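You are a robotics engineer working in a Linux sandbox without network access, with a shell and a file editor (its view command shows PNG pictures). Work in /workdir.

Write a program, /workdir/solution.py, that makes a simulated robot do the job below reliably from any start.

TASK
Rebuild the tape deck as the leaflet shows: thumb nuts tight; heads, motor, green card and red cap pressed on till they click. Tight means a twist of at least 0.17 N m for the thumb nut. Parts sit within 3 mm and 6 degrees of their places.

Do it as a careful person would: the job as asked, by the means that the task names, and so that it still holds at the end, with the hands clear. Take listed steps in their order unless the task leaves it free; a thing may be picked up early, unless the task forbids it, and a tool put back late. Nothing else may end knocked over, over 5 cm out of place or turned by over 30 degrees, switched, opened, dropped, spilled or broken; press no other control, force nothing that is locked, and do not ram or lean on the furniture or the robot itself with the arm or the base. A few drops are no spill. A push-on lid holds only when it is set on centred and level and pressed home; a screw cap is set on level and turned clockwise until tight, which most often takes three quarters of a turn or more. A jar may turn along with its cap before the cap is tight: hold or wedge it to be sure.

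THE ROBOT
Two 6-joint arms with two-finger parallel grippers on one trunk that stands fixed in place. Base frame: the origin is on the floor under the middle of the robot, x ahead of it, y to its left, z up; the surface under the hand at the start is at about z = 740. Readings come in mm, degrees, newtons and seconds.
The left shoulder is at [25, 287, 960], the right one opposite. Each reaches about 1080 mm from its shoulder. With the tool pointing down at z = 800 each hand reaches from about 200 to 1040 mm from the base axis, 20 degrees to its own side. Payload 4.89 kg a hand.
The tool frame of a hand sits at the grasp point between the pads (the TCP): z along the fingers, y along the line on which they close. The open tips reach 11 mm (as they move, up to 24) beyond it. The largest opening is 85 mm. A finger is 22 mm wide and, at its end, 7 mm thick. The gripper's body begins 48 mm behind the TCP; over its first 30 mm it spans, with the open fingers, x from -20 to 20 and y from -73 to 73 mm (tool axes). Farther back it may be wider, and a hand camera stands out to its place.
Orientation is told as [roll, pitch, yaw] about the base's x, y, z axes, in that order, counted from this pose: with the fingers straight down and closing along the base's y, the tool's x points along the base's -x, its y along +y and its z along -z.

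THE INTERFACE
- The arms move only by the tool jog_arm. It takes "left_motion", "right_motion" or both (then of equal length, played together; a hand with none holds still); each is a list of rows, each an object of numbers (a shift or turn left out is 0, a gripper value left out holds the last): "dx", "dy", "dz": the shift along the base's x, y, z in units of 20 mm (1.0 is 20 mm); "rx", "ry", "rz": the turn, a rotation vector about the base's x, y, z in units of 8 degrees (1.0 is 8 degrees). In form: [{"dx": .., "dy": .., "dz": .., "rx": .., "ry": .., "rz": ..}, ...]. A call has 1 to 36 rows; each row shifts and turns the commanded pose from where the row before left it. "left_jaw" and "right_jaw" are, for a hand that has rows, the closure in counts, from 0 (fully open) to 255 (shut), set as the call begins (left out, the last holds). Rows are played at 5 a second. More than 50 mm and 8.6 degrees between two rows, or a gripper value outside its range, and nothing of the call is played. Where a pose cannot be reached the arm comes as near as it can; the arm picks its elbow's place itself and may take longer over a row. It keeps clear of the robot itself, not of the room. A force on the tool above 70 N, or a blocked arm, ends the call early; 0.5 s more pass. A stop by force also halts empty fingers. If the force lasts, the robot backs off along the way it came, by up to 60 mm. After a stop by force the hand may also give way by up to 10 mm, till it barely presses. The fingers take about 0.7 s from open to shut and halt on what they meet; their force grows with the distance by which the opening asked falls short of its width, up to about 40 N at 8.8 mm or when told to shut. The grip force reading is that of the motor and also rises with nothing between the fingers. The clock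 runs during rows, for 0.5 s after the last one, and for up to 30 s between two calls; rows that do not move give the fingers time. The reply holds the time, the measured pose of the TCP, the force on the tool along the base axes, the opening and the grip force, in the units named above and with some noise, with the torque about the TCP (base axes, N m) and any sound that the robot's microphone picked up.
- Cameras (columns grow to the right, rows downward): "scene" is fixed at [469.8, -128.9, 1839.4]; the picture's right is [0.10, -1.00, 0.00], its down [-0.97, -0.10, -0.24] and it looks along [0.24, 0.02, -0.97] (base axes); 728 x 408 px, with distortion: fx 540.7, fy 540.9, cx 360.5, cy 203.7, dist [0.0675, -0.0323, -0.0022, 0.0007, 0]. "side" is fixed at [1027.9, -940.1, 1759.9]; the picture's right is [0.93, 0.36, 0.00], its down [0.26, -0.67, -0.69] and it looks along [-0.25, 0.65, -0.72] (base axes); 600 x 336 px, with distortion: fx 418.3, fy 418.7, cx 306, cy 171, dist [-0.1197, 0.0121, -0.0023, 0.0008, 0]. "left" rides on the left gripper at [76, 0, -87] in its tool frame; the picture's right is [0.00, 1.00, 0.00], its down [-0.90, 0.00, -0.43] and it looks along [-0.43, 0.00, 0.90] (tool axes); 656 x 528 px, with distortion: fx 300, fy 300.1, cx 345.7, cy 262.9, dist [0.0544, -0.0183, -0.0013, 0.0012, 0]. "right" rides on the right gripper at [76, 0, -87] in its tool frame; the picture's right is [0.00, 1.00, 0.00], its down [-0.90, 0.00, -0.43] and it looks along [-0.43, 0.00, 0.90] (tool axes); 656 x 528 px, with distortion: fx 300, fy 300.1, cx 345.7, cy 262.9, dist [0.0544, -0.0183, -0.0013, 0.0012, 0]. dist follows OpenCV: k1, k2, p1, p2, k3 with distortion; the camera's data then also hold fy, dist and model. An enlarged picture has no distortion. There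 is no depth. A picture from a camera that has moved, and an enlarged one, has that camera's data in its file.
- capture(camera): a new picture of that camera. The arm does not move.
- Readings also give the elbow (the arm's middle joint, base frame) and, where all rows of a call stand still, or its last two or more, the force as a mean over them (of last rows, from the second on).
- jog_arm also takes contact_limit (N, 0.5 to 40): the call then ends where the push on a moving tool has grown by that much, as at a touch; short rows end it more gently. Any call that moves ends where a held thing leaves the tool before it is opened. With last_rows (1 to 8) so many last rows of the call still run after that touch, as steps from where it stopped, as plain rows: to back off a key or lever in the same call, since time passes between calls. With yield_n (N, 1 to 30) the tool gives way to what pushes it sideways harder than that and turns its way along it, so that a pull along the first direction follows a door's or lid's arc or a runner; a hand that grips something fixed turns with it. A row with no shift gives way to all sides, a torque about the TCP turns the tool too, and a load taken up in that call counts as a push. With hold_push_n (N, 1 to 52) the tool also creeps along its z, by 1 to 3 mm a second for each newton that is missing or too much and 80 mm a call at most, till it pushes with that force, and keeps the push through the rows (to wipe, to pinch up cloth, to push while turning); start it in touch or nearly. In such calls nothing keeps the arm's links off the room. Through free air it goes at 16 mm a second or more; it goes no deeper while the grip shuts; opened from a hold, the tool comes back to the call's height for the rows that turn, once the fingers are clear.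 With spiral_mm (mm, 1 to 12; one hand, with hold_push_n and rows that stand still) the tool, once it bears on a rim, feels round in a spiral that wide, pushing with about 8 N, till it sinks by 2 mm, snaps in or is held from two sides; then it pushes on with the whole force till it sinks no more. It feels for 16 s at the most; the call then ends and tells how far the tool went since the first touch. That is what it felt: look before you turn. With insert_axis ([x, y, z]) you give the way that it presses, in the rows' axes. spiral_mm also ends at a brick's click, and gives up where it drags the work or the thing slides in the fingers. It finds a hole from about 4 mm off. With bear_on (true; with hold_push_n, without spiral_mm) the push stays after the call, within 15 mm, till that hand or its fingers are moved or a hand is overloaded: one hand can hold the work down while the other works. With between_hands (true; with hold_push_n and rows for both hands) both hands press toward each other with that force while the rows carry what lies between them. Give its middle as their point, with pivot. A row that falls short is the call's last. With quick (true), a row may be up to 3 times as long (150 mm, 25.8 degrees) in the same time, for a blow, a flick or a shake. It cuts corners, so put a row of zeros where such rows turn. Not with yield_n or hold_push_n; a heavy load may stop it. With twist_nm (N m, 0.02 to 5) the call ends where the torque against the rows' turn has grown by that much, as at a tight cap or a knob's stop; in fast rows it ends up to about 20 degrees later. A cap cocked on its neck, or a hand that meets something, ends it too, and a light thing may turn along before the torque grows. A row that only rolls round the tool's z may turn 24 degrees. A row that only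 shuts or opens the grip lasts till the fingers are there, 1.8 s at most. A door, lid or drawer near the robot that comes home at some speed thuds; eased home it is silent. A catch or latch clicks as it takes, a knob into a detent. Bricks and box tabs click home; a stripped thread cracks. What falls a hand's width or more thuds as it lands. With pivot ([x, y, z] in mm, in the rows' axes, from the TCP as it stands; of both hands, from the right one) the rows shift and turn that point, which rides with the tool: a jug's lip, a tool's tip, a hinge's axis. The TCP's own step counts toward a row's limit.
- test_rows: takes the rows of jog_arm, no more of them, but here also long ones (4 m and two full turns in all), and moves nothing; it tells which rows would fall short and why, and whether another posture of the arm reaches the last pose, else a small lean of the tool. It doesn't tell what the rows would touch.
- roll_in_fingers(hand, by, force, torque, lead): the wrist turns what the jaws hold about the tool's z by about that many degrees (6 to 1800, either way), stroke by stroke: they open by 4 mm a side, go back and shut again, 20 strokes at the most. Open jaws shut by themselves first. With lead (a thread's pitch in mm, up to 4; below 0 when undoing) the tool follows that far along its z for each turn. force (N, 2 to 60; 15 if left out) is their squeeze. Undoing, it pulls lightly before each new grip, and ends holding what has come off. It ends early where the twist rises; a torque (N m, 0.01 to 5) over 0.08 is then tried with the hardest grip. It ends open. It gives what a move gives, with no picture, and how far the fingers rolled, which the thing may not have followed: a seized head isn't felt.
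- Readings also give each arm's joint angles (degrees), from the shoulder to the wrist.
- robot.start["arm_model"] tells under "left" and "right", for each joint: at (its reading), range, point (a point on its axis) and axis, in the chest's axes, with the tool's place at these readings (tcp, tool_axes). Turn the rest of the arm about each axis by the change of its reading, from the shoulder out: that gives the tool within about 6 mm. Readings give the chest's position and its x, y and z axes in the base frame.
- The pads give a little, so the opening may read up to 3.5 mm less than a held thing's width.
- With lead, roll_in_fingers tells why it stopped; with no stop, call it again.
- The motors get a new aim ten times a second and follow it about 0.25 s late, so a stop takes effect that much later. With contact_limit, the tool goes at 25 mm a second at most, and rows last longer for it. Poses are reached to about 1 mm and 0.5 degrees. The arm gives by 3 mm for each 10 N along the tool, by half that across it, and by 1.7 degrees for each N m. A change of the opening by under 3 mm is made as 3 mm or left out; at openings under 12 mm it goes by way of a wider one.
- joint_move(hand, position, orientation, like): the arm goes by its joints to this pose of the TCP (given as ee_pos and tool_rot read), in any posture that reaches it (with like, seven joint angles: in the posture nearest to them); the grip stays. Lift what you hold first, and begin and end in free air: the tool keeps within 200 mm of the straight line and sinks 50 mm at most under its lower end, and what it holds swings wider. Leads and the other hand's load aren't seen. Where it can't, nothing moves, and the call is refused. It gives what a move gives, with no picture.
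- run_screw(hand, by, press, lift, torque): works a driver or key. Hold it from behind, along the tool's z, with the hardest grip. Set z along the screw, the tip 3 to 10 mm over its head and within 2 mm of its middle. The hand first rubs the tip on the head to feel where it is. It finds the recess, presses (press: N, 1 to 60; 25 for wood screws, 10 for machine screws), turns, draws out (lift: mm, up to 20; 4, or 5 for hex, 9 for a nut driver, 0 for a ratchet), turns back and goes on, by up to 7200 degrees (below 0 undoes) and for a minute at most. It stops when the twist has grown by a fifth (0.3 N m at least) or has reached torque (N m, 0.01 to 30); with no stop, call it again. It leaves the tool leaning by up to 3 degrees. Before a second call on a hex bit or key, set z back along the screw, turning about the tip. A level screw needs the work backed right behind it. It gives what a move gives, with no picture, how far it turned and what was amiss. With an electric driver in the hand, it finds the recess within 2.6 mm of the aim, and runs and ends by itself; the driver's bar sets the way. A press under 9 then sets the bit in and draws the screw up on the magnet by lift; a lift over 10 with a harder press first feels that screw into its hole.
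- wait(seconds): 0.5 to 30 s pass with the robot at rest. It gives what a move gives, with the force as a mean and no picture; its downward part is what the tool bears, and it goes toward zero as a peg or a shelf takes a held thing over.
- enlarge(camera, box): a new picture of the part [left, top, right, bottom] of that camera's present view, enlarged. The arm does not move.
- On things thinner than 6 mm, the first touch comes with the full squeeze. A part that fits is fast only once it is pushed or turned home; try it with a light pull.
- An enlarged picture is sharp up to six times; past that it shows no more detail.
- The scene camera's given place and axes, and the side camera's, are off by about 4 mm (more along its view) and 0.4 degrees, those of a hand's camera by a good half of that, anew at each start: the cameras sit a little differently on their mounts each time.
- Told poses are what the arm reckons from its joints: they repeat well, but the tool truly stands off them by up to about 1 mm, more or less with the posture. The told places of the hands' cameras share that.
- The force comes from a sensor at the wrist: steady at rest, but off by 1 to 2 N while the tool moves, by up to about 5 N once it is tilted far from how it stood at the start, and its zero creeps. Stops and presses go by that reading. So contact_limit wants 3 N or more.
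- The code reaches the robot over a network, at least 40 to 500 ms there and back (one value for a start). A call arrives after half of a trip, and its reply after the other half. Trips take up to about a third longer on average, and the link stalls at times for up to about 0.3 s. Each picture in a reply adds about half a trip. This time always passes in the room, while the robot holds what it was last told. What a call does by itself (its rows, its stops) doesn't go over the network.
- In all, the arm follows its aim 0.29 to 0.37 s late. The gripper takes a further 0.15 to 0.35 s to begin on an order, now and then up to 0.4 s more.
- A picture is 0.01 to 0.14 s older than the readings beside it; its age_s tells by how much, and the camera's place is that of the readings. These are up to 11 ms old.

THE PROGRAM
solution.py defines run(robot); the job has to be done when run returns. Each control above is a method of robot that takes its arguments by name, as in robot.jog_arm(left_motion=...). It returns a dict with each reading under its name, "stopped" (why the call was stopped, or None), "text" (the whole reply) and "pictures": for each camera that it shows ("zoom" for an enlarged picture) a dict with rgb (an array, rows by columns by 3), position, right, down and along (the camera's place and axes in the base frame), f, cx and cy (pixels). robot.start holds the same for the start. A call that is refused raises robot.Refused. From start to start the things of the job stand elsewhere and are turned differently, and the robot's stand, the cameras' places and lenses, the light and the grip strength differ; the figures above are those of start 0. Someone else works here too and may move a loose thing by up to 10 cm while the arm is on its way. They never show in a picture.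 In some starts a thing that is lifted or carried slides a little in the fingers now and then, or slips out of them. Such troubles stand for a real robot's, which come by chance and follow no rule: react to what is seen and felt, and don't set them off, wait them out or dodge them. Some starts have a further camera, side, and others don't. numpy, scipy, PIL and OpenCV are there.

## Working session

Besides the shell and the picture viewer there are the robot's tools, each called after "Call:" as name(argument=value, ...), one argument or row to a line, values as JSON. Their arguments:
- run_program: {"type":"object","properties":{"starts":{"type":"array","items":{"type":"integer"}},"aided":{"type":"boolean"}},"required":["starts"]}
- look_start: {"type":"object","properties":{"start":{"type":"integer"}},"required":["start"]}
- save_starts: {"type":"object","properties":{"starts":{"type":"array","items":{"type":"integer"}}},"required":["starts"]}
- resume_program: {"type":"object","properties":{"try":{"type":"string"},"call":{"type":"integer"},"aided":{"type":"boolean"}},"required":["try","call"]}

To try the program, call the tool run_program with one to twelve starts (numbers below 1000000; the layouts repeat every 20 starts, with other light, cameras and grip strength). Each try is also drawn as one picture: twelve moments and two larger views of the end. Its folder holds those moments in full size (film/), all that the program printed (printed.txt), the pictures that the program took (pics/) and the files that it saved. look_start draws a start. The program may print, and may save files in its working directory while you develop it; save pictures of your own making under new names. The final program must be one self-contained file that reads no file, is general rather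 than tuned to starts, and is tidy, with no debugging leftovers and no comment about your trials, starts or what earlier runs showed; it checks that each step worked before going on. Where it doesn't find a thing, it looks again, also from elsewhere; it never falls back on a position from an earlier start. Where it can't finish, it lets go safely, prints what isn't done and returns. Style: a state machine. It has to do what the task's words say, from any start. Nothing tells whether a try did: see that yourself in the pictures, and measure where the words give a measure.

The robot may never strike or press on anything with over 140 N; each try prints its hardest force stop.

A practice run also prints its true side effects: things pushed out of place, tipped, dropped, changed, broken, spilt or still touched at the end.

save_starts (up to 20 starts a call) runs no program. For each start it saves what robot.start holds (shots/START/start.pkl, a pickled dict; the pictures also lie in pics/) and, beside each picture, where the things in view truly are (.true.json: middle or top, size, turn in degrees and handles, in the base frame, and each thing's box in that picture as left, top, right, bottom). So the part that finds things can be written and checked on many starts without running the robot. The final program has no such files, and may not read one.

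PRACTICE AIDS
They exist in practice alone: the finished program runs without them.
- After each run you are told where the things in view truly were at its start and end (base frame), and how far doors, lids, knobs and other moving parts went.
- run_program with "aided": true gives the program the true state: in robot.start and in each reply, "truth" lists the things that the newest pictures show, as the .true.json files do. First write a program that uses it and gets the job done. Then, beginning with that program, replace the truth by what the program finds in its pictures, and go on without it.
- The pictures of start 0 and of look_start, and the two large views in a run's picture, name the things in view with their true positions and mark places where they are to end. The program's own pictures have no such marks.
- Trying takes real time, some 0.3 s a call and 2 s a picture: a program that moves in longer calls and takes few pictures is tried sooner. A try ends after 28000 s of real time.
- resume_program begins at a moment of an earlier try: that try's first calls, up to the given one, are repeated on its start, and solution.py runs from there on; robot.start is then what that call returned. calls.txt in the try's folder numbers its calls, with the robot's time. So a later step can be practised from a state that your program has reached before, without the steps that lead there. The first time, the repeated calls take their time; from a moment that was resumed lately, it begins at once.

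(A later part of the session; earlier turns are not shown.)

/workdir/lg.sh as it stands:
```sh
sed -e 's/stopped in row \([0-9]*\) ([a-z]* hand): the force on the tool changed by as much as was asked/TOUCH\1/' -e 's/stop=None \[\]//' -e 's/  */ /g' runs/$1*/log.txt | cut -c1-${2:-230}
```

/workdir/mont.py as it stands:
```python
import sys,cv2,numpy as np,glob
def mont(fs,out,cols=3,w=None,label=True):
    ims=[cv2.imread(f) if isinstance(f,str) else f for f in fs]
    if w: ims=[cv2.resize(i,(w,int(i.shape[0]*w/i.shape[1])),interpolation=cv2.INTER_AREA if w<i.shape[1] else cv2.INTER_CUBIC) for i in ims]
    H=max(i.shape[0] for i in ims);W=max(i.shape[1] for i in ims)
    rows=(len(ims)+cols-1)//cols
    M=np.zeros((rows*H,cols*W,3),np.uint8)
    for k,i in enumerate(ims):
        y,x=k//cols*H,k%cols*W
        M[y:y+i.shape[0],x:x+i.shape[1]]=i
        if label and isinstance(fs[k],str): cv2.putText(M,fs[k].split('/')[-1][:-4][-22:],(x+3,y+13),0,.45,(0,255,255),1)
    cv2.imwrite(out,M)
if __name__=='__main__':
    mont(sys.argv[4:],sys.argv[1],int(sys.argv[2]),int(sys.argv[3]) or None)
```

```bash
cd /workdir; sh lg.sh 017_start25 200 | head -330
```

```text
wall 12:08:59
== survey [dull drum half] call 0 t=0 real=0
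 mount right [ 1.87 0.77 0.33 -0. 0.08 -0.02] deck [ 711.12 -124.54 764. ] 106.5 support [0.83 0.84 0.75 0.8 0.79]
 resid [ 0.05 -0. 0.26 -0. -0. -0.03]
 resid [-0.07 -0.02 -0.02 0. 0. 0.05]
 resid [ 0.05 0.03 -0.06 0. 0. 0. ]
 resid [-0.07 -0. -0.26 -0. 0. -0.05]
 resid [ 0.02 0.02 0. -0. 0. 0.05]
 mount left [-2.33 -0.92 1.32 0.03 0.14 -0.11] deck [ 711.16 -124.64 764. ] 106.34 support [0.78 0.81 0.77 0.72 0.81]
 resid [ 0.01 -0.32 0.1 -0. -0. -0.03]
 resid [ 0.07 0.15 -0.07 -0. -0. 0.05]
 resid [-0.21 -0.14 -0.01 -0. -0. -0.04]
 resid [ 0.17 0.12 -0.25 0. 0. 0.03]
 resid [0.01 0.15 0.13 0. 0. 0.02]
 [('white ree', [903.0, -530.0], 0.81), ('small gea', [846.0, 206.0], 0.82), ('guide rol', [821.0, 97.0], 0.95), ('black ree', [823.0, 305.0], 0.87), ('idler gea', [814.0, -475.0], 0.69), ('thumb nut'
== choose [dull drum half] call 53 t=96 real=64
== approach [dull drum half] call 53 t=96 real=64
 #11 [('red cap', 0.98), ('green car_', 0.77), ('dull drum', 0.95)]
== pick [dull drum half] call 55 t=103 real=68
 plan left 0.5 w23 (631,96,778 y-150 l0) (685,-164,808 y-29 l0) mounts
 gripped open 23.9 grip 37 F [0.1, 0.3, 0.2] M [-0.05, 0.03, 0.01] 
 lifted open 23.9 grip 37 F [0.2, 0.2, -2.0] M [-0.05, 0.03, 0.01] 
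 #12 held [-0.14 0.33 38.34] change [-0.28 0.57 0.04 0.01 0.66 -0. ] support 0.94
== aim [dull drum half] call 61 t=114 real=73
 #13 held [ 0.03 0.2 38.32] change [ 0.17 -0.13 -0.02 0. -0.52 -0. ] support 0.90
 #14 deck change [ 0.67 -0.29 0.01 -0. 0. 0.01] support 0.87
== lower [dull drum half] call 63 t=118 real=77
 entry off [ 0.16 0.16 51.78 0.09 -0.01 0.26] open 23.9 grip 37 F [0.0, 0.1, -1.3] M [-0.02, 0.02, -0.01] 
 lowered off [ 0.36 -0.04 0.58 -0.04 -0.05 -0.04] open 23.9 grip 37 F [-2.0, 1.5, 5.3] M [-0.07, -0.02, 0.08] 
== release [dull drum half] call 65 t=124 real=80
== check [dull drum half] call 67 t=128 real=83
 #15 deck change [ 0.2 -0.01 -0. -0. -0. 0.05] support 0.96
 #16 rise *1.2:0.85 1.3:0.85 1.3:0.85 1.4:0.84
== choose [shiny drum half] call 68 t=128 real=83
== approach [shiny drum half] call 68 t=128 real=83
 #17 [('shiny dru', 0.89)]
== pick [shiny drum half] call 71 t=139 real=88
 plan right 0.1 w38 (553,-469,777 y-0 l0) (686,-164,820 y16 l0) mounts
 gripped open 38.1 grip 37 F [0.6, -0.8, 0.6] M [0.11, 0.09, 0.0] 
 lifted open 38.1 grip 37 F [0.0, -0.2, -1.4] M [0.02, 0.01, -0.03] 
 #18 held [-0.1 0.23 37.26] change [-0.28 -0.34 0.06 0. 0.67 -0. ] support 0.71
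== aim [shiny drum half] call 77 t=150 real=94
 #19 held [ 0.04 0.11 37.28] change [ 0.14 -0.12 0.02 0. 0.18 -0. ] support 0.74
 #20 deck change [-0.69 0.38 0. -0. -0. 0.2 ] support 0.92
== lower [shiny drum half] call 79 t=154 real=98
 entry off [ 0.21 -0.07 37.91 -0.33 0.05 -0. ] open 38.1 grip 37 F [-0.1, -0.2, -0.3] M [0.04, -0.01, -0.02] 
 lowered off [0.31 0.13 0.61 0.08 0.07 0. ] open 38.1 grip 37 F [-0.3, 0.2, 0.4] M [-0.07, -0.01, 0.0] stop=TOUCH12; the commanded pose now lies on the row's line, as far along as the tool got []
== release [shiny drum half] call 82 t=160 real=103
== check [shiny drum half] call 84 t=163 real=105
 #21 deck change [-0.18 -0.05 0. -0. -0. 0.02] support 0.95
 #22 rise *1.0:0.88 1.1:0.88 1.1:0.88 10.2:0.39
== choose [thumb nut] call 85 t=163 real=107
== approach [thumb nut] call 85 t=163 real=107
 #23 [('guide rol', 0.93), ('thumb nut', 0.96)]
== pick [thumb nut] call 87 t=166 real=109
 plan right 0.1 w25 (646,-372,766 y15 l0) (685,-164,832 y17 l0) mounts
 gripped open 23.9 grip 37 F [-0.1, 0.2, 0.6] M [-0.03, 0.01, 0.01] 
 lifted open 23.9 grip 38 F [0.3, -0.2, -0.8] M [0.01, 0.06, -0.04] 
 #24 held [-0.04 0.12 26.1 ] change [-0.12 0.93 0. 0. 0.04 -0. ] support 0.93
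== aim [thumb nut] call 93 t=177 real=115
 #25 held [ 0.06 0.18 26.09] change [ 0.1 0.06 -0. 0. -0.05 -0. ] support 0.91
 #26 deck change [ 0.15 0.12 0. -0. -0. -0.08] support 0.97
== lower [thumb nut] call 95 t=179 real=118
 entry off [-0.19 0.27 14.59 -0.29 -0.1 0.09] open 23.9 grip 37 F [0.0, -0.8, -0.3] M [0.12, 0.02, 0.0] 
 lowered off [-0.39 0.17 6.49 0.22 -0.05 0.09] open 23.9 grip 37 F [0.5, 0.3, 0.4] M [-0.03, 0.06, 0.0] stop=TOUCH6; the commanded pose now lies on the row's line, as far along as the tool got []
== screw [thumb nut] call 98 t=184 real=122
 rolled off [ -0.99 -0.13 3.89 0.36 1.14 -159.51] open 36.0 grip 0 F [0.6, -0.3, 0.2] M [0.03, 0.09, -0.02] stop=None ['fingers rolled: 1060.0', 'strokes: 7']
 rolled off [ -0.49 0.57 2.19 0.54 1.08 -159.11] open 36.0 grip 0 F [0.1, 0.0, 0.6] M [-0.03, 0.03, -0.01] stop=None ['fingers rolled: 900.0', 'strokes: 6']
 rolled off [ -0.59 0.27 2.29 0.32 -0.18 -20.81] open 36.0 grip 0 F [-0.1, -0.3, -0.1] M [0.03, 0.0, -0.01] stop=the twist at the wrist rose to the torque asked for ['fingers rolled: 200.0', 'strokes:
 nipped off [ -0.59 0.37 2.29 0.14 -0.4 -20.21] open 24.5 grip 37 F [0.2, -0.6, -0.1] M [-0.05, 0.03, 0.19] 
== release [thumb nut] call 104 t=357 real=307
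== check [thumb nut] call 106 t=360 real=309
 #27 deck change [-0.5 0.33 0. -0. -0. -0.21] support 0.92
 #28 rise *0.4:0.95 0.5:0.95 4.4:0.52 9.3:0.39
== choose [pinch roller] call 107 t=360 real=310
== approach [pinch roller] call 107 t=360 real=310
 #29 [('pinch rol', 0.98)]
== pick [pinch roller] call 109 t=364 real=312
 plan right 0.1 w17 (461,45,769 y0 l-0) (673,-66,797 y16 l0) mounts
 gripped open 16.7 grip 37 F [0.3, 0.2, 0.4] M [-0.05, 0.07, 0.0] 
 lifted open 16.7 grip 37 F [-0.6, -0.3, -0.6] M [0.03, -0.04, -0.02] 
 #30 held [-0.1 0.21 28.62] change [-0.1 0.46 0.02 -0. -0.53 -0. ] support 0.94
== aim [pinch roller] call 115 t=374 real=318
 #31 held [-0.14 0.2 28.64] change [-0.05 -0.01 0.01 -0. -0.22 -0. ] support 0.88
 #32 deck change [-0.28 -0.01 0. 0. 0. 0.03] support 0.92
== lower [pinch roller] call 117 t=377 real=321
 entry off [ 0.48 0.13 34.24 -0.38 0.25 0.38] open 16.7 grip 37 F [-0.1, 0.1, 0.1] M [-0.01, 0.01, 0.0] 
 lowered off [ 0.38 0.13 0.54 0.08 -0.24 -0.12] open 16.7 grip 37 F [-0.8, -0.4, 1.1] M [0.04, -0.09, 0.0] stop=TOUCH11; the commanded pose now lies on the row's line, as far along as the tool got []
== release [pinch roller] call 121 t=384 real=327
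== check [pinch roller] call 123 t=388 real=329
 #33 deck change [ 0.11 -0.19 0. 0. 0. -0. ] support 0.95
 #34 rise *0.6:0.97 0.7:0.97 6.5:0.49 9.3:0.43
== choose [guide roller] call 124 t=388 real=330
== approach [guide roller] call 124 t=388 real=330
 #35 [('thumb nut', 0.9), ('guide rol', 0.94)]
== pick [guide roller] call 126 t=392 real=333
 plan right 0.4 w13 (622,-430,769 y15 l-0) (717,-210,798 y-74 l0) mounts
 gripped open 12.7 grip 37 F [-0.5, -0.2, 0.5] M [0.03, -0.05, 0.01] 
 lifted open 12.7 grip 37 F [0.0, 0.3, 0.0] M [-0.06, 0.02, -0.02] 
 #36 held [-0.47 0.29 28.92] change [-0.16 -0.42 0.01 -0. -0.42 -0. ] support 0.87
== aim [guide roller] call 132 t=402 real=338
 #37 held [-0.63 0.16 28.92] change [-0.16 -0.14 0.01 0. -0.35 0. ] support 0.96
 #38 deck change [ 0.26 -0.04 0.01 -0. 0. -0.02] support 0.92
== lower [guide roller] call 134 t=406 real=341
 entry off [ 0.03 -0.12 27.84 -0.02 0.2 -0.05] open 12.7 grip 37 F [0.0, -0.6, -0.4] M [0.07, 0.01, 0.0] 
 lowered off [ 0.13 -0.02 -0.06 -0.2 -0.27 -0.05] open 12.7 grip 37 F [-1.5, -0.7, 6.2] M [0.03, 0.0, 0.0] 
== release [guide roller] call 137 t=412 real=345
== check [guide roller] call 139 t=416 real=347
 #39 deck change [-0.09 0.2 0. -0. 0. 0.13] support 0.94
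 #40 rise *-0.1:0.90 0.0:0.89 7.9:0.44 9.5:0.43
== choose [guide roller] call 140 t=416 real=348
== approach [guide roller] call 140 t=416 real=348
 #41 [('thumb nut', 0.92), ('guide rol', 0.95)]
== pick [guide roller] call 143 t=427 real=352
 plan left 0.2 w13 (822,97,769 y0 l-0) (687,-106,798 y-74 l0) mounts
 gripped open 12.7 grip 37 F [-1.3, -0.2, 0.0] M [0.02, -0.2, 0.03] 
 lifted open 12.7 grip 37 F [-0.8, -0.6, -0.7] M [0.07, -0.12, 0.01] 
 #42 held [-0.17 0.36 29.61] change [-0.32 -0.01 0.01 -0. -0.47 0. ] support 0.89
== aim [guide roller] call 149 t=438 real=357
 #43 held [-0.35 0.29 29.61] change [-0.18 -0.07 0. 0. -0.26 0. ] support 0.98
 #44 deck change [ 0.47 -0.35 0. 0. -0. -0.3 ] support 0.89
== lower [guide roller] call 151 t=441 real=360
 entry off [-0.01 0.24 27.35 0.19 -0.05 0.03] open 12.7 grip 37 F [-1.1, -0.5, 0.4] M [0.05, -0.14, 0.02] 
 lowered off [ 0.19 0.04 -0.05 0.1 -0.07 0.03] open 12.7 grip 37 F [-1.9, 1.0, 4.8] M [-0.05, -0.08, 0.01] 
== release [guide roller] call 154 t=447 real=364
== check [guide roller] call 156 t=451 real=366
 #45 deck change [-0.42 -0.01 0. 0. 0. 0.07] support 0.90
 #46 rise *-1.1:0.95 -1.0:0.95 4.7:0.51 9.8:0.40
== choose [audio head] call 157 t=451 real=367
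== approach [audio head] call 157 t=451 real=374
 #47 [('audio hea_', 0.96)]
== pick [audio head] call 160 t=470 real=387
 plan right 5.9 w22 (766,-371,766 y107 l45) (732,-350,766 y-0 l-45) aside
 gripped open 22.0 grip 37 F [1.9, -1.4, -0.5] M [0.08, 0.22, -0.09] 
 lifted open 22.0 grip 37 F [1.4, -1.0, -0.7] M [0.01, 0.18, -0.08] 
 #48 held [ 5.76 -0.03 31.24] change [ 0.44 0.55 0.02 0. -0.19 -0. ] support 0.78
== set_aside [audio head] call 166 t=486 real=394
 #49 held [ 5.75 0.06 31.2 ] change [-0.01 0.09 -0.03 0. 0.06 -0.01] support 0.89
 put open 22.0 grip 37 F [0.7, -0.2, 0.1] M [0.0, -0.04, 0.03] stop=TOUCH6; the commanded pose now lies on the row's line, as far along as the tool got []
== choose [audio head] call 172 t=500 real=403
== approach [audio head] call 172 t=500 real=403
 #50 [('audio hea', 0.89)]
== pick [audio head] call 174 t=502 real=405
 plan right 2.0 w22 (750,-350,773 y0 l-0) (649,-107,798 y16 l0) mounts
 gripped open 22.0 grip 37 F [-0.2, 0.1, 0.7] M [-0.02, -0.03, 0.0] 
 lifted open 22.0 grip 37 F [-0.1, 0.0, -0.2] M [-0.01, 0.0, -0.01] 
 #51 held [ 0.22 0.26 32.93] change [ 0.25 0.02 0.03 -0. -0.02 0. ] support 0.76
== aim [audio head] call 180 t=512 real=410
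 #52 held [ 0.28 0.22 32.93] change [ 0.06 -0.04 0. -0. 0.23 -0. ] support 0.75
 #53 deck change [-0.06 0.51 0. 0. 0. 0.18] support 0.78
== lower [audio head] call 182 t=515 real=412
 entry off [-0.09 -0.19 11.63 0.19 0.07 0.14] open 22.0 grip 37 F [0.2, -0.3, 0.6] M [0.04, 0.04, 0.0] 
 lowered off [ 0.41 0.01 6.93 -0.25 0.15 0.14] open 22.0 grip 37 F [0.4, -0.4, 1.3] M [0.06, 0.08, 0.0] stop=TOUCH5; the commanded pose now lies on the row's line, as far along as the tool got []
 spiral off [-0.09 -1.89 6.43 0.98 -0.12 0.25] open 22.0 grip 37 F [0.9, 1.1, 1.6] M [0.1, 0.09, 0.0] stop=stopped in row 2 (right hand): it sank and bears again, or is held from two sides; the comman
 spiral off [ 0.01 -0.59 5.53 -0.19 -0.05 0.14] open 22.0 grip 37 F [0.2, -2.1, 0.0] M [0.03, 0.04, 0.0] stop=stopped in row 2 (right hand): it sank and bears again, or is held from two sides; the com
 TROUBLE the audio head does not go on open 22.0 grip 37 F [0.2, -2.1, 0.0] M [0.03, 0.04, 0.0] stop=stopped in row 2 (right hand): it sank and bears again, or is held from two sides; the commanded po
== recover [audio head] call 187 t=533 real=445
== aim [audio head] call 188 t=535 real=448
 #54 held [ 0.32 0.22 32.94] change [ 0.04 0.01 0.01 -0. 0.15 0. ] support 0.75
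 #55 deck change [-0.14 -0.62 0.01 0. 0. -0.01] support 0.80
== lower [audio head] call 190 t=537 real=450
 entry off [-0.41 0.34 12.82 -0.13 0.12 0.14] open 22.0 grip 37 F [-0.1, -0.2, -0.3] M [0.02, 0.01, 0.0] 
 lowered off [-0.01 0.04 5.82 -0.1 0.03 0.14] open 22.0 grip 36 F [1.9, 1.1, -1.6] M [0.09, -0.01, 0.0] stop=TOUCH4; the commanded pose now lies on the row's line, as far along as the tool got []
 spiral off [-0.61 -0.66 5.12 0.56 -0.82 0.15] open 22.0 grip 37 F [0.5, 0.8, 1.8] M [0.02, 0.01, 0.0] stop=stopped in row 2 (right hand): it sank and bears again, or is held from two sides; the comma
 spiral off [-1.21 -1.56 4.82 1.49 -1.48 0.27] open 22.0 grip 36 F [0.0, 1.1, 1.4] M [0.07, 0.03, 0.0] stop=stopped in row 2 (right hand): it sank and bears again, or is held from two sides; the comma
 TROUBLE the audio head does not go on open 22.0 grip 36 F [0.0, 1.1, 1.4] M [0.07, 0.03, 0.0] stop=stopped in row 2 (right hand): it sank and bears again, or is held from two sides; the commanded pos
== recover [audio head] call 196 t=558 real=483
== aim [audio head] call 197 t=560 real=485
 #56 held [ 0.33 0.22 32.94] change [ 0. 0. 0.01 -0. 0.09 -0. ] support 0.74
 #57 deck change [-0.2 -0.98 0.01 0. 0. 0.16] support 0.79
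== lower [audio head] call 199 t=562 real=487
 entry off [ 0.83 -0.07 12.7 -0.17 -0.11 0.08] open 22.0 grip 37 F [-0.2, -0.2, 0.4] M [0.02, 0.01, -0.01] 
 lowered off [-0.07 0.43 5.9 -0.19 -0.02 0.08] open 22.0 grip 36 F [0.4, 0.3, -1.1] M [-0.01, 0.07, 0.02] stop=TOUCH5; the commanded pose now lies on the row's line, as far along as the tool got []
 spiral off [-0.57 -0.87 5.4 0.9 -0.52 0.2 ] open 22.0 grip 37 F [-0.6, 1.2, 1.3] M [0.0, 0.01, 0.0] stop=stopped in row 2 (right hand): it sank and bears again, or is held from two sides; the command
 spiral off [-1.07 -1.67 4.8 1.92 -1.16 0.22] open 22.0 grip 37 F [0.4, 1.5, 2.3] M [0.05, 0.1, 0.01] stop=stopped in row 2 (right hand): it sank and bears again, or is held from two sides; the comman
 TROUBLE the audio head does not go on open 22.0 grip 37 F [0.4, 1.5, 2.3] M [0.05, 0.1, 0.01] stop=stopped in row 2 (right hand): it sank and bears again, or is held from two sides; the commanded pos
== recover [audio head] call 205 t=583 real=519
== set_aside [audio head] call 206 t=585 real=522
 #58 held [ 0.23 0.26 32.97] change [-0.1 0.04 0.03 -0. -0.23 -0. ] support 0.76
 put open 22.0 grip 37 F [0.1, 0.3, 1.3] M [-0.07, 0.02, 0.01] stop=TOUCH6; the commanded pose now lies on the row's line, as far along as the tool got []
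== choose [audio head] call 212 t=595 real=527
== approach [audio head] call 212 t=595 real=527
 #59 [('audio hea', 0.9)]
== pick [audio head] call 214 t=598 real=529
 plan right 2.0 w22 (750,-350,773 y1 l-0) (649,-108,798 y17 l0) mounts
 gripped open 22.0 grip 37 F [0.2, -0.4, 0.4] M [0.07, 0.03, 0.0] 
 lifted open 22.0 grip 37 F [0.3, -0.4, 0.4] M [0.05, 0.05, -0.02] 
 #60 held [ 0.67 0.2 32.93] change [-0.2 0.15 0.03 -0. -0.14 -0.01] support 0.75
== aim [audio head] call 220 t=608 real=534
 #61 held [ 0.73 0.17 32.93] change [ 0.05 -0.03 0.01 -0. 0.14 -0.02] support 0.76
 #62 deck change [-0.42 -0.57 0. 0. 0. 0.22] support 0.78
== lower [audio head] call 222 t=611 real=537
 entry off [-0.24 -0.34 12.51 0.1 0.03 0.1 ] open 22.0 grip 37 F [0.0, -0.2, 0.4] M [0.01, 0.03, -0.01] 
 lowered off [0.36 0.06 7.31 0.1 0.03 0.1 ] open 22.0 grip 37 F [-0.3, -0.5, 0.6] M [0.07, 0.01, 0.01] stop=TOUCH4; the commanded pose now lies on the row's line, as far along as the tool got []
 spiral off [-1.54 -0.24 7.11 -0.17 -1.51 -0.51] open 22.0 grip 37 F [0.3, 0.3, 2.4] M [-0.05, 0.03, -0.01] stop=stopped in row 2 (right hand): it sank and bears again, or is held from two sides; the 
 spiral off [-0.64 0.26 5.71 -0.24 -0.59 -0.5 ] open 22.0 grip 37 F [-1.4, -0.2, 0.7] M [0.01, 0.05, 0.0] stop=stopped in row 2 (right hand): it sank and bears again, or is held from two sides; the co
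 TROUBLE the audio head does not go on open 22.0 grip 37 F [-1.4, -0.2, 0.7] M [0.01, 0.05, 0.0] stop=stopped in row 2 (right hand): it sank and bears again, or is held from two sides; the commanded p
== recover [audio head] call 228 t=630 real=566
== aim [audio head] call 229 t=632 real=568
 #63 held [ 0.73 0.17 32.94] change [ 0. 0. 0.01 0. -0.01 -0.02] support 0.75
 #64 deck change [-0.15 -0.12 0. 0. 0. 0.03] support 0.78
== lower [audio head] call 231 t=634 real=569
 entry off [-0.1 -0.02 12. -0.22 -0.29 -0. ] open 22.0 grip 37 F [-0.3, -0.5, 0.8] M [0.07, -0.02, 0.0] 
 lowered off [-0.1 0.18 6.1 -0.15 0.16 0. ] open 22.0 grip 37 F [-1.0, 0.4, -0.7] M [-0.03, 0.02, -0.01] stop=TOUCH4; the commanded pose now lies on the row's line, as far along as the tool got []
 spiral off [ 0. -0.92 5.1 1.27 -0.04 0. ] open 22.0 grip 36 F [-0.9, 1.6, 0.9] M [0.09, 0.0, 0.0] stop=stopped in row 2 (right hand): it sank and bears again, or is held from two sides; the commanded
 spiral off [-1.2 -0.62 5.1 1.36 -1.37 -0.09] open 22.0 grip 37 F [1.0, 0.5, 1.7] M [0.0, 0.01, -0.01] stop=stopped in row 2 (right hand): it sank and bears again, or is held from two sides; the comma
 TROUBLE the audio head does not go on open 22.0 grip 37 F [1.0, 0.5, 1.7] M [0.0, 0.01, -0.01] stop=stopped in row 2 (right hand): it sank and bears again, or is held from two sides; the commanded po
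== recover [audio head] call 236 t=652 real=596
== aim [audio head] call 237 t=654 real=598
 #65 held [ 0.7 0.17 32.94] change [-0.02 -0. 0.01 0. 0.13 -0.03] support 0.76
 #66 deck change [-0.33 -0.01 0. 0. 0. -0.02] support 0.80
== lower [audio head] call 239 t=656 real=600
 entry off [-0.27 -0.08 12.09 -0.01 0.02 -0.04] open 22.0 grip 36 F [-0.2, -0.7, 0.9] M [0.09, -0.01, 0.0] 
 lowered off [ 0.33 0.22 6.89 -0.01 0.02 -0.04] open 22.0 grip 37 F [-0.5, 0.1, 1.7] M [-0.04, 0.03, 0.0] stop=TOUCH5; the commanded pose now lies on the row's line, as far along as the tool got []
 spiral off [ 0.43 0.72 5.99 -1.14 0.31 -0.14] open 22.0 grip 37 F [0.1, -0.9, 1.1] M [-0.06, -0.03, 0.0] stop=stopped in row 2 (right hand): it sank and bears again, or is held from two sides; the co
 spiral off [ 0.53 0.02 5.19 -0.09 0.63 -0.05] open 22.0 grip 37 F [-0.4, 1.5, 1.7] M [-0.12, 0.03, -0.01] stop=stopped in row 2 (right hand): it sank and bears again, or is held from two sides; the c
 TROUBLE the audio head does not go on open 22.0 grip 37 F [-0.4, 1.5, 1.7] M [-0.12, 0.03, -0.01] stop=stopped in row 2 (right hand): it sank and bears again, or is held from two sides; the commanded
== recover [audio head] call 244 t=675 real=633
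== set_aside [audio head] call 245 t=677 real=635
 #67 held [ 0.65 0.2 32.97] change [-0.06 0.03 0.02 -0. -0.16 -0.01] support 0.69
 put open 22.0 grip 37 F [-0.2, -0.4, 1.3] M [0.03, 0.0, 0.02] stop=TOUCH6; the commanded pose now lies on the row's line, as far along as the tool got []
== choose [audio head] call 251 t=688 real=642
== approach [audio head] call 251 t=688 real=642
 #68 [('audio hea', 0.9)]
== pick [audio head] call 253 t=690 real=644
 plan right 2.0 w22 (750,-351,773 y1 l-0) (648,-109,798 y17 l0) mounts
 gripped open 22.0 grip 37 F [0.6, -0.3, 1.6] M [0.01, 0.12, 0.0] 
 lifted open 22.0 grip 37 F [0.3, 0.2, -0.1] M [-0.04, 0.08, -0.02] 
 #69 held [-0.65 0.18 33.43] change [-0.26 0.73 0.03 -0. -0.09 0.02] support 0.75
== aim [audio head] call 259 t=700 real=649
 #70 held [-0.6 0.2 33.43] change [ 0.05 0.02 0. -0. 0.2 -0. ] support 0.75
 #71 deck change [0.14 0.28 0. 0. 0. 0.04] support 0.80
== lower [audio head] call 261 t=703 real=652
 entry off [-0.72 0.09 12.4 0.1 0.04 0.1 ] open 22.0 grip 37 F [-0.1, -0.7, 0.8] M [0.11, 0.02, 0.0] 
 lowered off [0.48 0.29 6.9 0.07 0.13 0.1 ] open 22.0 grip 37 F [-0.3, 0.2, 1.8] M [-0.05, 0.02, -0.01] stop=TOUCH5; the commanded pose now lies on the row's line, as far along as the tool got []
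 spiral off [-1.32 -0.31 4.6 0.2 -2.02 -0.01] open 22.0 grip 37 F [0.6, -0.6, 2.4] M [0.08, 0.01, 0.02] stop=stopped in row 2 (right hand): it sank and bears again, or is held from two sides; the comm
 spiral off [-1.62 -1.31 4.6 1.33 -2.31 0.12] open 22.0 grip 37 F [-0.5, 1.2, 1.3] M [0.05, 0.02, 0.0] stop=stopped in row 2 (right hand): it sank and bears again, or is held from two sides; the comma
 TROUBLE the audio head does not go on open 22.0 grip 37 F [-0.5, 1.2, 1.3] M [0.05, 0.02, 0.0] stop=stopped in row 2 (right hand): it sank and bears again, or is held from two sides; the commanded po
== recover [audio head] call 267 t=726 real=694
== aim [audio head] call 268 t=728 real=696
 #72 held [-0.61 0.19 33.44] change [-0.01 -0.01 0. -0. 0.1 0. ] support 0.75
 #73 deck change [-0.43 -0.49 0.01 0. 0. 0.06] support 0.79
== lower [audio head] call 270 t=730 real=698
 entry off [ 0.48 0.19 11.8 0.1 0.03 0.04] open 22.0 grip 37 F [0.2, -0.2, 0.5] M [0.01, 0.07, -0.01] 
 lowered off [ 0.38 -0.01 6.4 0.1 0.03 0.04] open 22.0 grip 36 F [-0.4, -0.2, 1.1] M [0.0, 0.0, 0.0] stop=TOUCH4; the commanded pose now lies on the row's line, as far along as the tool got []
 spiral off [-0.82 0.19 6. -0.41 -1.37 -0.08] open 22.0 grip 36 F [1.3, -0.7, 1.8] M [-0.03, 0.0, -0.03] stop=stopped in row 2 (right hand): it sank and bears again, or is held from two sides; the com
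 spiral off [-0.82 -0.41 5.1 0.94 -1.7 0.05] open 22.0 grip 37 F [0.5, 1.1, 3.0] M [0.01, 0.01, 0.01] stop=stopped in row 2 (right hand): it sank and bears again, or is held from two sides; the comman
 TROUBLE the audio head does not go on open 22.0 grip 37 F [0.5, 1.1, 3.0] M [0.01, 0.01, 0.01] stop=stopped in row 2 (right hand): it sank and bears again, or is held from two sides; the commanded po
== recover [audio head] call 276 t=750 real=735
== aim [audio head] call 277 t=752 real=737
 #74 held [-0.58 0.21 33.44] change [ 0.03 0.02 0.01 -0. 0.1 0. ] support 0.73
 #75 deck change [ 0.08 -0.17 0. 0. 0. 0.01] support 0.75
== lower [audio head] call 279 t=753 real=739
 entry off [ 0.32 -0.11 11.59 -0.02 0.1 0.02] open 22.0 grip 36 F [0.1, 0.2, 0.7] M [-0.04, 0.04, 0.01] 
 lowered off [ 0.62 -0.01 6.69 -0.02 0.1 0.02] open 22.0 grip 37 F [0.4, 0.3, 1.3] M [-0.04, 0.02, 0.0] stop=TOUCH5; the commanded pose now lies on the row's line, as far along as the tool got []
 spiral off [-0.58 0.39 5.29 -0.4 -1.06 -0.09] open 22.0 grip 37 F [1.3, -0.4, 1.7] M [0.0, 0.03, -0.01] stop=stopped in row 2 (right hand): it sank and bears again, or is held from two sides; the com
 spiral off [-0.78 -0.81 4.79 0.85 -1.41 0.03] open 22.0 grip 36 F [-0.1, 1.1, 1.9] M [0.02, 0.0, 0.0] stop=stopped in row 2 (right hand): it sank and bears again, or is held from two sides; the comma
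 TROUBLE the audio head does not go on open 22.0 grip 36 F [-0.1, 1.1, 1.9] M [0.02, 0.0, 0.0] stop=stopped in row 2 (right hand): it sank and bears again, or is held from two sides; the commanded pos
== recover [audio head] call 283 t=773 real=782
== set_aside [audio head] call 284 t=775 real=785
 #76 held [-0.67 0.23 33.47] change [-0.09 0.03 0.03 -0. -0.2 0. ] support 0.75
 put open 22.0 grip 37 F [0.0, 0.2, 0.6] M [-0.06, 0.01, 0.01] stop=TOUCH6; the commanded pose now lies on the row's line, as far along as the tool got []
== choose [audio head] call 290 t=786 real=793
== approach [audio head] call 290 t=786 real=793
 #77 [('audio hea', 0.91)]
== pick [audio head] call 292 t=787 real=795
 plan right 2.0 w22 (750,-351,773 y1 l-0) (648,-109,798 y17 l0) mounts
 gripped open 22.0 grip 36 F [0.2, -0.6, 0.7] M [0.08, 0.06, -0.01] 
 lifted open 22.0 grip 36 F [0.4, 0.0, 0.3] M [-0.02, 0.09, -0.02] 
 #78 held [-0.07 0.18 33.53] change [-0.07 0.44 0.03 -0. -0.12 -0.01] support 0.76
== aim [audio head] call 298 t=797 real=801
 #79 held [-0.04 0.18 33.53] change [ 0.03 0. 0. 0. 0.14 -0.02] support 0.75
 #80 deck change [-0.3 -0.22 0.01 0. 0. 0.11] support 0.77
== lower [audio head] call 300 t=800 real=803
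 entry off [-0.39 0.27 12.48 0.18 -0.23 0.17] open 22.0 grip 37 F [0.1, 0.0, 0.2] M [-0.01, 0.05, -0.01] 
 lowered off [ 0.81 0.07 6.78 -0.19 0.28 -0.23] open 22.0 grip 37 F [0.1, -0.3, 1.9] M [0.01, 0.12, -0.01] stop=TOUCH4; the commanded pose now lies on the row's line, as far along as the tool got []
 spiral off [-0.29 0.57 5.38 -0.53 -0.98 -0.33] open 22.0 grip 37 F [1.6, -0.1, 1.0] M [-0.06, 0.03, -0.02] stop=stopped in row 2 (right hand): it sank and bears again, or is held from two sides; the 
 spiral off [-0.39 -0.13 4.98 0.64 -1.04 -0.32] open 22.0 grip 37 F [0.5, 0.6, 1.3] M [0.07, 0.1, -0.02] stop=stopped in row 2 (right hand): it sank and bears again, or is held from two sides; the com
 TROUBLE the audio head does not go on open 22.0 grip 37 F [0.5, 0.6, 1.3] M [0.07, 0.1, -0.02] stop=stopped in row 2 (right hand): it sank and bears again, or is held from two sides; the commanded po
== give_up [audio head] call 306 t=822 real=845
 #81 held [-0.06 0.21 33.56] change [-0.02 0.03 0.03 -0. -0.47 0.01] support 0.77
 put open 22.0 grip 37 F [0.0, 0.0, 0.9] M [-0.03, 0.01, 0.0] stop=TOUCH6; the commanded pose now lies on the row's line, as far along as the tool got []
END real=857 wall=12:23:16
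```

```bash
cd /workdir; head -1 runs/017_start31/log.txt; tail -1 runs/017_start31/log.txt; sh lg.sh 017_start31 130 | grep -n -A32 'choose \[audio' | head -70; sh lg.sh 010_start28 170 | grep -A14 -E 'audio|erase|green|motor|red cap' | grep -E 'off|==.*(lower|press|seat)|SOUND' | head -60
```

```text
wall 12:08:59
END real=948 wall=12:24:47
150:== choose [audio head] call 183 t=572 real=436
151-== approach [audio head] call 183 t=572 real=444
152- #52 [('audio hea_', 0.95)]
153-== pick [audio head] call 185 t=584 real=456
154- plan right 6.2 w22 (693,-375,766 y105 l45) (657,-325,766 y-0 l-45) aside
155- gripped open 22.0 grip 42 F [-0.5, 0.9, 2.1] M [0.11, 0.0, 0.05] 
156- lifted open 22.0 grip 43 F [-0.5, 0.3, 0.9] M [0.06, -0.04, 0.03] 
157- #53 held [ 5.09 -0.23 30.01] change [ 0.21 -0.12 0.02 0. -0.24 -0.02] support 0.78
158-== set_aside [audio head] call 191 t=602 real=466
159- #54 held [ 5.03 -0.21 29.98] change [-0.06 0.02 -0.03 0. 0.04 -0.02] support 0.83
160- put open 22.0 grip 43 F [1.6, 2.3, -2.0] M [-0.2, -0.1, -0.24] stop=TOUCH6; the commanded pose now lies on the row's line, as far
161:== choose [audio head] call 197 t=618 real=476
162-== approach [audio head] call 197 t=618 real=476
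163- #55 [('audio hea', 0.79)]
164-== pick [audio head] call 199 t=621 real=477
165- plan right 2.1 w22 (675,-324,773 y-0 l-0) (834,-30,798 y1 l0) mounts
166- gripped open 22.0 grip 43 F [0.9, 0.2, 0.4] M [0.0, 0.16, -0.01] 
167- lifted open 22.0 grip 43 F [0.9, 0.3, -0.8] M [-0.05, 0.15, 0.0] 
168- #56 held [ 0.11 -0.02 33.12] change [-0.26 -0.02 0.02 -0. -0.02 0. ] support 0.61
169-== aim [audio head] call 205 t=633 real=483
170- #57 held [ 0.23 -0.03 33.13] change [ 0.12 -0.01 0.01 -0. 0.03 0.01] support 0.75
171- #58 deck change [ 0.19 0.44 0. -0. -0. 0.01] support 0.95
172-== lower [audio head] call 207 t=637 real=485
173- entry off [ 0.58 -0.14 12.05 0.1 0.02 -0.24] open 22.0 grip 43 F [0.4, 0.1, -0.3] M [-0.02, 0.06, 0.0] 
174- lowered off [ 0.08 -0.14 6.95 0.1 0.02 0.26] open 22.0 grip 43 F [0.1, 0.0, 1.0] M [0.01, 0.1, 0.03] stop=TOUCH5; the commanded p
175- spiral off [-1.12 -1.04 5.25 1.22 -1.57 0.27] open 22.0 grip 43 F [1.2, 0.9, 0.7] M [-0.08, 0.1, 0.01] stop=stopped in row 2 (rig
176- spiral off [-1.42 -1.74 4.75 2.63 -2.55 0.32] open 22.0 grip 43 F [-0.2, 0.4, 0.7] M [-0.04, 0.19, 0.01] stop=stopped in row 2 (r
177- TROUBLE the audio head does not go on open 22.0 grip 43 F [-0.2, 0.4, 0.7] M [-0.04, 0.19, 0.01] stop=stopped in row 2 (right han
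178-== recover [audio head] call 213 t=660 real=520
179-== aim [audio head] call 214 t=662 real=523
180- #59 held [ 0.19 0.01 33.13] change [-0.05 0.04 0. -0. 0.19 0.03] support 0.77
181- #60 deck change [-0.37 -0.26 0. -0. -0. -0.07] support 0.95
182-== lower [audio head] call 216 t=664 real=525
183- entry off [-0.19 -0.14 11.94 0.11 0.1 -0.21] open 22.0 grip 42 F [0.6, 0.3, -0.1] M [-0.04, 0.1, 0.02] 
184- lowered off [-0.09 -0.04 5.24 -0.39 -0.2 0.39] open 22.0 grip 43 F [0.4, 0.2, -1.3] M [-0.03, 0.09, 0.02] stop=TOUCH5; the comman
185- spiral off [-1.49 -0.84 5.04 0.42 -1.49 0.3 ] open 22.0 grip 42 F [2.1, 0.5, 0.0] M [-0.01, 0.11, 0.0] stop=stopped in row 2 (rig
186- spiral off [-2.59 -2.14 4.84 1.23 -2.28 0.42] open 22.0 grip 43 F [0.1, 0.5, 1.1] M [-0.05, 0.17, 0.01] stop=stopped in row 2 (ri
187- TROUBLE the audio head does not go on open 22.0 grip 43 F [0.1, 0.5, 1.1] M [-0.05, 0.17, 0.01] stop=stopped in row 2 (right hand
188-== recover [audio head] call 220 t=682 real=551
189-== aim [audio head] call 221 t=684 real=553
190- #61 held [ 0.24 0.04 33.14] change [ 0.05 0.03 0.01 -0. -0.07 0.01] support 0.74
191- #62 deck change [-1.53 -1.41 0. 0. -0. -0.31] support 0.97
192-== lower [audio head] call 223 t=686 real=555
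193- entry off [ 0.14 -0.1 12.03 0.11 -0.07 0.2 ] open 22.0 grip 43 F [0.4, 0.9, -0.2] M [-0.09, 0.07, 0.01] 
--
202:== choose [audio head] call 234 t=721 real=594
203-== approach [audio head] call 234 t=721 real=594
204- #64 [('audio hea', 0.78)]
205-== pick [audio head] call 236 t=724 real=596
206- plan right 2.1 w22 (675,-324,773 y-0 l-0) (832,-31,798 y0 l0) mounts
207- gripped open 22.0 grip 43 F [0.5, 0.6, 0.1] M [-0.07, 0.09, 0.0] 
208- lifted open 22.0 grip 43 F [0.9, 0.3, -0.5] M [-0.02, 0.13, 0.01] 
209- #65 held [-0.01 -0. 33.02] change [-0.05 0.31 0.02 -0. -0.1 0.01] support 0.61
210-== aim [audio head] call 242 t=736 real=602
211- #66 held [-0.01 0.05 33.03] change [ 0. 0.05 0. -0. 0.28 0. ] support 0.80
212- #67 deck change [-0.42 0.17 0. 0. -0. -0.14] support 0.95
213-== lower [audio head] call 244 t=740 real=606
214- entry off [ 0.01 -0.22 12.64 0.1 -0.02 0.18] open 22.0 grip 43 F [1.0, 0.3, -0.5] M [-0.04, 0.13, 0.01] 
215- lowered off [ 0.51 0.18 7.24 0.1 -0.02 -0.32] open 22.0 grip 42 F [-0.4, 0.0, 1.4] M [0.01, 0.08, 0.02] stop=TOUCH5; the commande
216- spiral off [-0.59 0.48 5.44 -0.8 -0.71 -0.44] open 22.0 grip 42 F [1.3, -1.6, 0.2] M [-0.02, 0.1, 0.0] stop=stopped in row 2 (rig
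217- spiral off [-0.99 -0.12 5.04 -0.11 -1.32 -0.43] open 22.0 grip 43 F [1.5, 1.0, 1.3] M [-0.06, 0.1, 0.02] stop=stopped in row 2 (r
218- TROUBLE the audio head does not go on open 22.0 grip 43 F [1.5, 1.0, 1.3] M [-0.06, 0.1, 0.02] stop=stopped in row 2 (right hand)
219-== recover [audio head] call 249 t=763 real=643
220-== aim [audio head] call 250 t=766 real=646
221- #68 held [ 0.05 0.05 33.04] change [ 0.06 0.01 0.01 -0. 0.18 0.01] support 0.80
222- #69 deck change [-0.23 -0.39 0. 0. -0. -0.2 ] support 0.95
223-== lower [audio head] call 252 t=767 real=649
224- entry off [-0.32 0.07 12.33 0. -0.34 -0.24] open 22.0 grip 42 F [0.6, 0.2, -0.1] M [0.0, 0.1, 0.01] 
225- lowered off [-0.02 0.17 6.73 -0.2 -0.24 0.16] open 22.0 grip 42 F [0.6, 0.2, 0.5] M [-0.01, 0.12, 0.04] stop=TOUCH5; the commande
226- spiral off [-1.52 -2.53 5.13 1.79 -1.05 -0.3 ] open 22.0 grip 43 F [0.2, 0.4, 1.0] M [0.0, 0.17, 0.01] stop=stopped in row 2 (rig
== lower [dull drum half] call 75 t=149 real=97
 entry off [-0.03 0.06 50.79 -0.12 -0.12 -0.18] open 23.6 grip 37 F [-0.7, 0.0, -1.4] M [0.01, -0.11, 0.0] stop=None ["left joints allow a turn about the tool's z of: [17
 lowered off [ 0.17 -0.14 45.99 -0.14 -0.21 -0.18] open 23.6 grip 37 F [-0.8, -0.1, -1.2] M [0.03, -0.12, 0.01] stop=TOUCH4; the commanded pose now lies on the row's line
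== lower [audio head] call 256 t=612 real=494
 entry off [ 0.2 0.51 10.84 -0.02 -0.1 -0.23] open 22.0 grip 37 F [0.5, -0.4, 0.4] M [0.07, 0.09, -0.01] stop=None ["right joints allow a turn about the tool's z of: [150
 lowered off [ 0.6 0.81 7.24 -0.02 -0.1 -0.23] open 22.0 grip 36 F [0.4, -0.6, 1.1] M [0.0, 0.14, 0.0] stop=TOUCH4; the commanded pose now lies on the row's line, as far 
== press [audio head] call 263 t=623 real=511
 pushed off [ 0.4 0.81 6.84 0.17 -0.09 -0.13] open 22.0 grip 37 F [-1.6, 0.3, 9.8] M [0.06, 0.19, 0.0] stop=None ["right joints allow a turn about the tool's z of: [150.0
 pushed off [ 0.3 0.81 6.74 0.18 -0.19 -0.13] open 22.0 grip 37 F [-4.7, -1.1, 20.9] M [-0.02, 0.32, 0.03] stop=None ["right joints allow a turn about the tool's z of: [1
 pushed off [ 0.3 0.81 6.74 0.18 -0.19 -0.13] open 22.0 grip 37 F [-7.0, -2.7, 30.3] M [-0.09, 0.41, 0.05] stop=None ["right joints allow a turn about the tool's z of: [1
== lower [erase head] call 298 t=698 real=572
 entry off [-0.14 0.46 12.19 0.2 -0.19 -0.02] open 16.0 grip 37 F [-0.6, 0.4, 0.0] M [-0.06, -0.1, 0.01] stop=None ["left joints allow a turn about the tool's z of: [90.0
 lowered off [ 0.26 0.46 6.29 -0.31 -0.02 -0.02] open 16.0 grip 37 F [-0.1, -0.1, 1.8] M [-0.05, -0.08, 0.01] stop=TOUCH5; the commanded pose now lies on the row's line, 
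== press [erase head] call 305 t=709 real=591
 pushed off [ 0.16 0.36 6.29 -0.2 -0.21 -0.02] open 16.0 grip 37 F [-0.5, 0.8, 9.5] M [0.0, -0.09, 0.01] stop=None ["left joints allow a turn about the tool's z of: [90.0
 pushed off [-0.04 0.06 0.89 -0.31 -0.02 -0.02] open 16.0 grip 37 F [-4.4, 0.8, 13.3] M [0.0, 0.04, 0.0] stop=None ["left joints allow a turn about the tool's z of: [90.0
 pushed off [-0.04 -0.14 0.19 -0.21 -0.01 -0.02] open 16.0 grip 36 F [-8.3, -1.1, 29.1] M [0.13, 0.15, 0.02] stop=None ["left joints allow a turn about the tool's z of: [
== lower [red cap] call 330 t=751 real=631
 entry off [-0.02 0.6 10.49 0.09 -0.25 -0.33] open 12.9 grip 37 F [-0.8, 0.5, -0.1] M [-0.07, -0.12, 0.0] stop=None ["left joints allow a turn about the tool's z of: [170
 lowered off [0.18 0.6 1.29 0.01 0.24 0.27] open 12.9 grip 37 F [-1.3, 0.6, 1.0] M [-0.03, -0.17, 0.01] stop=TOUCH6; the commanded pose now lies on the row's line, as far
== press [red cap] call 337 t=762 real=641
 pushed off [ 0.28 0.6 1.09 -0.04 0.15 0.17] open 12.9 grip 37 F [-4.0, 1.9, 10.1] M [-0.01, -0.12, 0.01] stop=None ["left joints allow a turn about the tool's z of: [170
 pushed off [-0.02 1. -0.01 0.05 0.1 0.27] open 12.9 grip 37 F [-6.8, 3.3, 20.2] M [0.07, -0.01, 0.02] stop=None ["left joints allow a turn about the tool's z of: [170.0,
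 pushed off [ 0.38 1. -1.51 0. 0.02 0.27] open 12.9 grip 37 F [-9.3, 4.7, 29.8] M [0.09, 0.08, 0.02] stop=None ["left joints allow a turn about the tool's z of: [170.0, -
== lower [green card] call 369 t=833 real=710
 entry off [ 0.03 0.14 10. 0.25 -0.08 0.12] open 8.0 grip 37 F [-0.6, 0.3, 0.3] M [-0.06, -0.08, 0.01] stop=None ["left joints allow a turn about the tool's z of: [90.0, 
 lowered off [ 0.33 0.24 5.7 0.15 -0.08 0.12] open 8.0 grip 37 F [-0.7, 0.7, 0.9] M [-0.16, -0.07, -0.01] stop=TOUCH4; the commanded pose now lies on the row's line, as f
== press [green card] call 373 t=840 real=721
 pushed off [ 0.43 0.24 5.6 0.15 -0.08 0.02] open 8.0 grip 37 F [-3.3, 2.0, 11.1] M [-0.2, 0.08, -0.04] stop=None ["left joints allow a turn about the tool's z of: [90.0,
 pushed off [ 0.13 -0.26 3.3 0.25 -0.08 0.12] open 8.0 grip 37 F [-5.7, 2.4, 19.0] M [-0.08, 0.17, 0.0] stop=None ["left joints allow a turn about the tool's z of: [90.0,
 pushed off [ 0.03 -0.16 0.2 0.26 -0.27 0.12] open 8.0 grip 37 F [-9.1, 2.9, 29.3] M [-0.04, 0.08, 0.0] stop=None ["left joints allow a turn about the tool's z of: [90.0,
== lower [motor] call 415 t=931 real=793
 entry off [ 0.13 -0.4 10.74 -0.45 -0.21 -0.01] open 24.3 grip 36 F [0.3, -0.7, 0.9] M [0.13, 0.05, -0.04] stop=None ["right joints allow a turn about the tool's z of: [2
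 lowered off [-0.27 0.5 1.74 0.04 -0.12 0.09] open 24.3 grip 37 F [0.5, -0.4, 2.0] M [0.09, 0.07, -0.02] stop=TOUCH5; the commanded pose now lies on the row's line, as fa
== press [motor] call 422 t=942 real=801
 pushed off [-0.17 0.5 1.54 0.12 -0.19 0.09] open 24.3 grip 37 F [-1.6, -1.6, 9.5] M [0.11, 0.12, -0.02] stop=None ["right joints allow a turn about the tool's z of: [200
 pushed off [-0.17 0.5 1.44 0.05 -0.26 -0.01] open 24.3 grip 37 F [-4.5, -2.8, 19.4] M [0.01, 0.19, -0.02] stop=None ["right joints allow a turn about the tool's z of: [2
 pushed off [-0.17 0.6 0.04 0.12 -0.33 -0.01] open 24.3 grip 37 F [-7.4, -4.2, 29.8] M [0.01, 0.19, -0.02] stop=None ["right joints allow a turn about the tool's z of: [2
== lower [black reel table] call 445 t=987 real=840
 entry off [-0.3 0.21 26.7 -0.05 0.13 0.04] open 15.2 grip 37 F [-1.4, -0.1, 0.3] M [0.0, -0.2, 0.02] stop=None ["left joints allow a turn about the tool's z of: [170.0, 
```

```bash
cd /workdir && d=runs/017_start25/dbg; python3 mont.py tmp/o.png 3 656 $d/047* $d/048* $d/050* $d/051* $d/052* $d/053*
```

```text
(no output)
```

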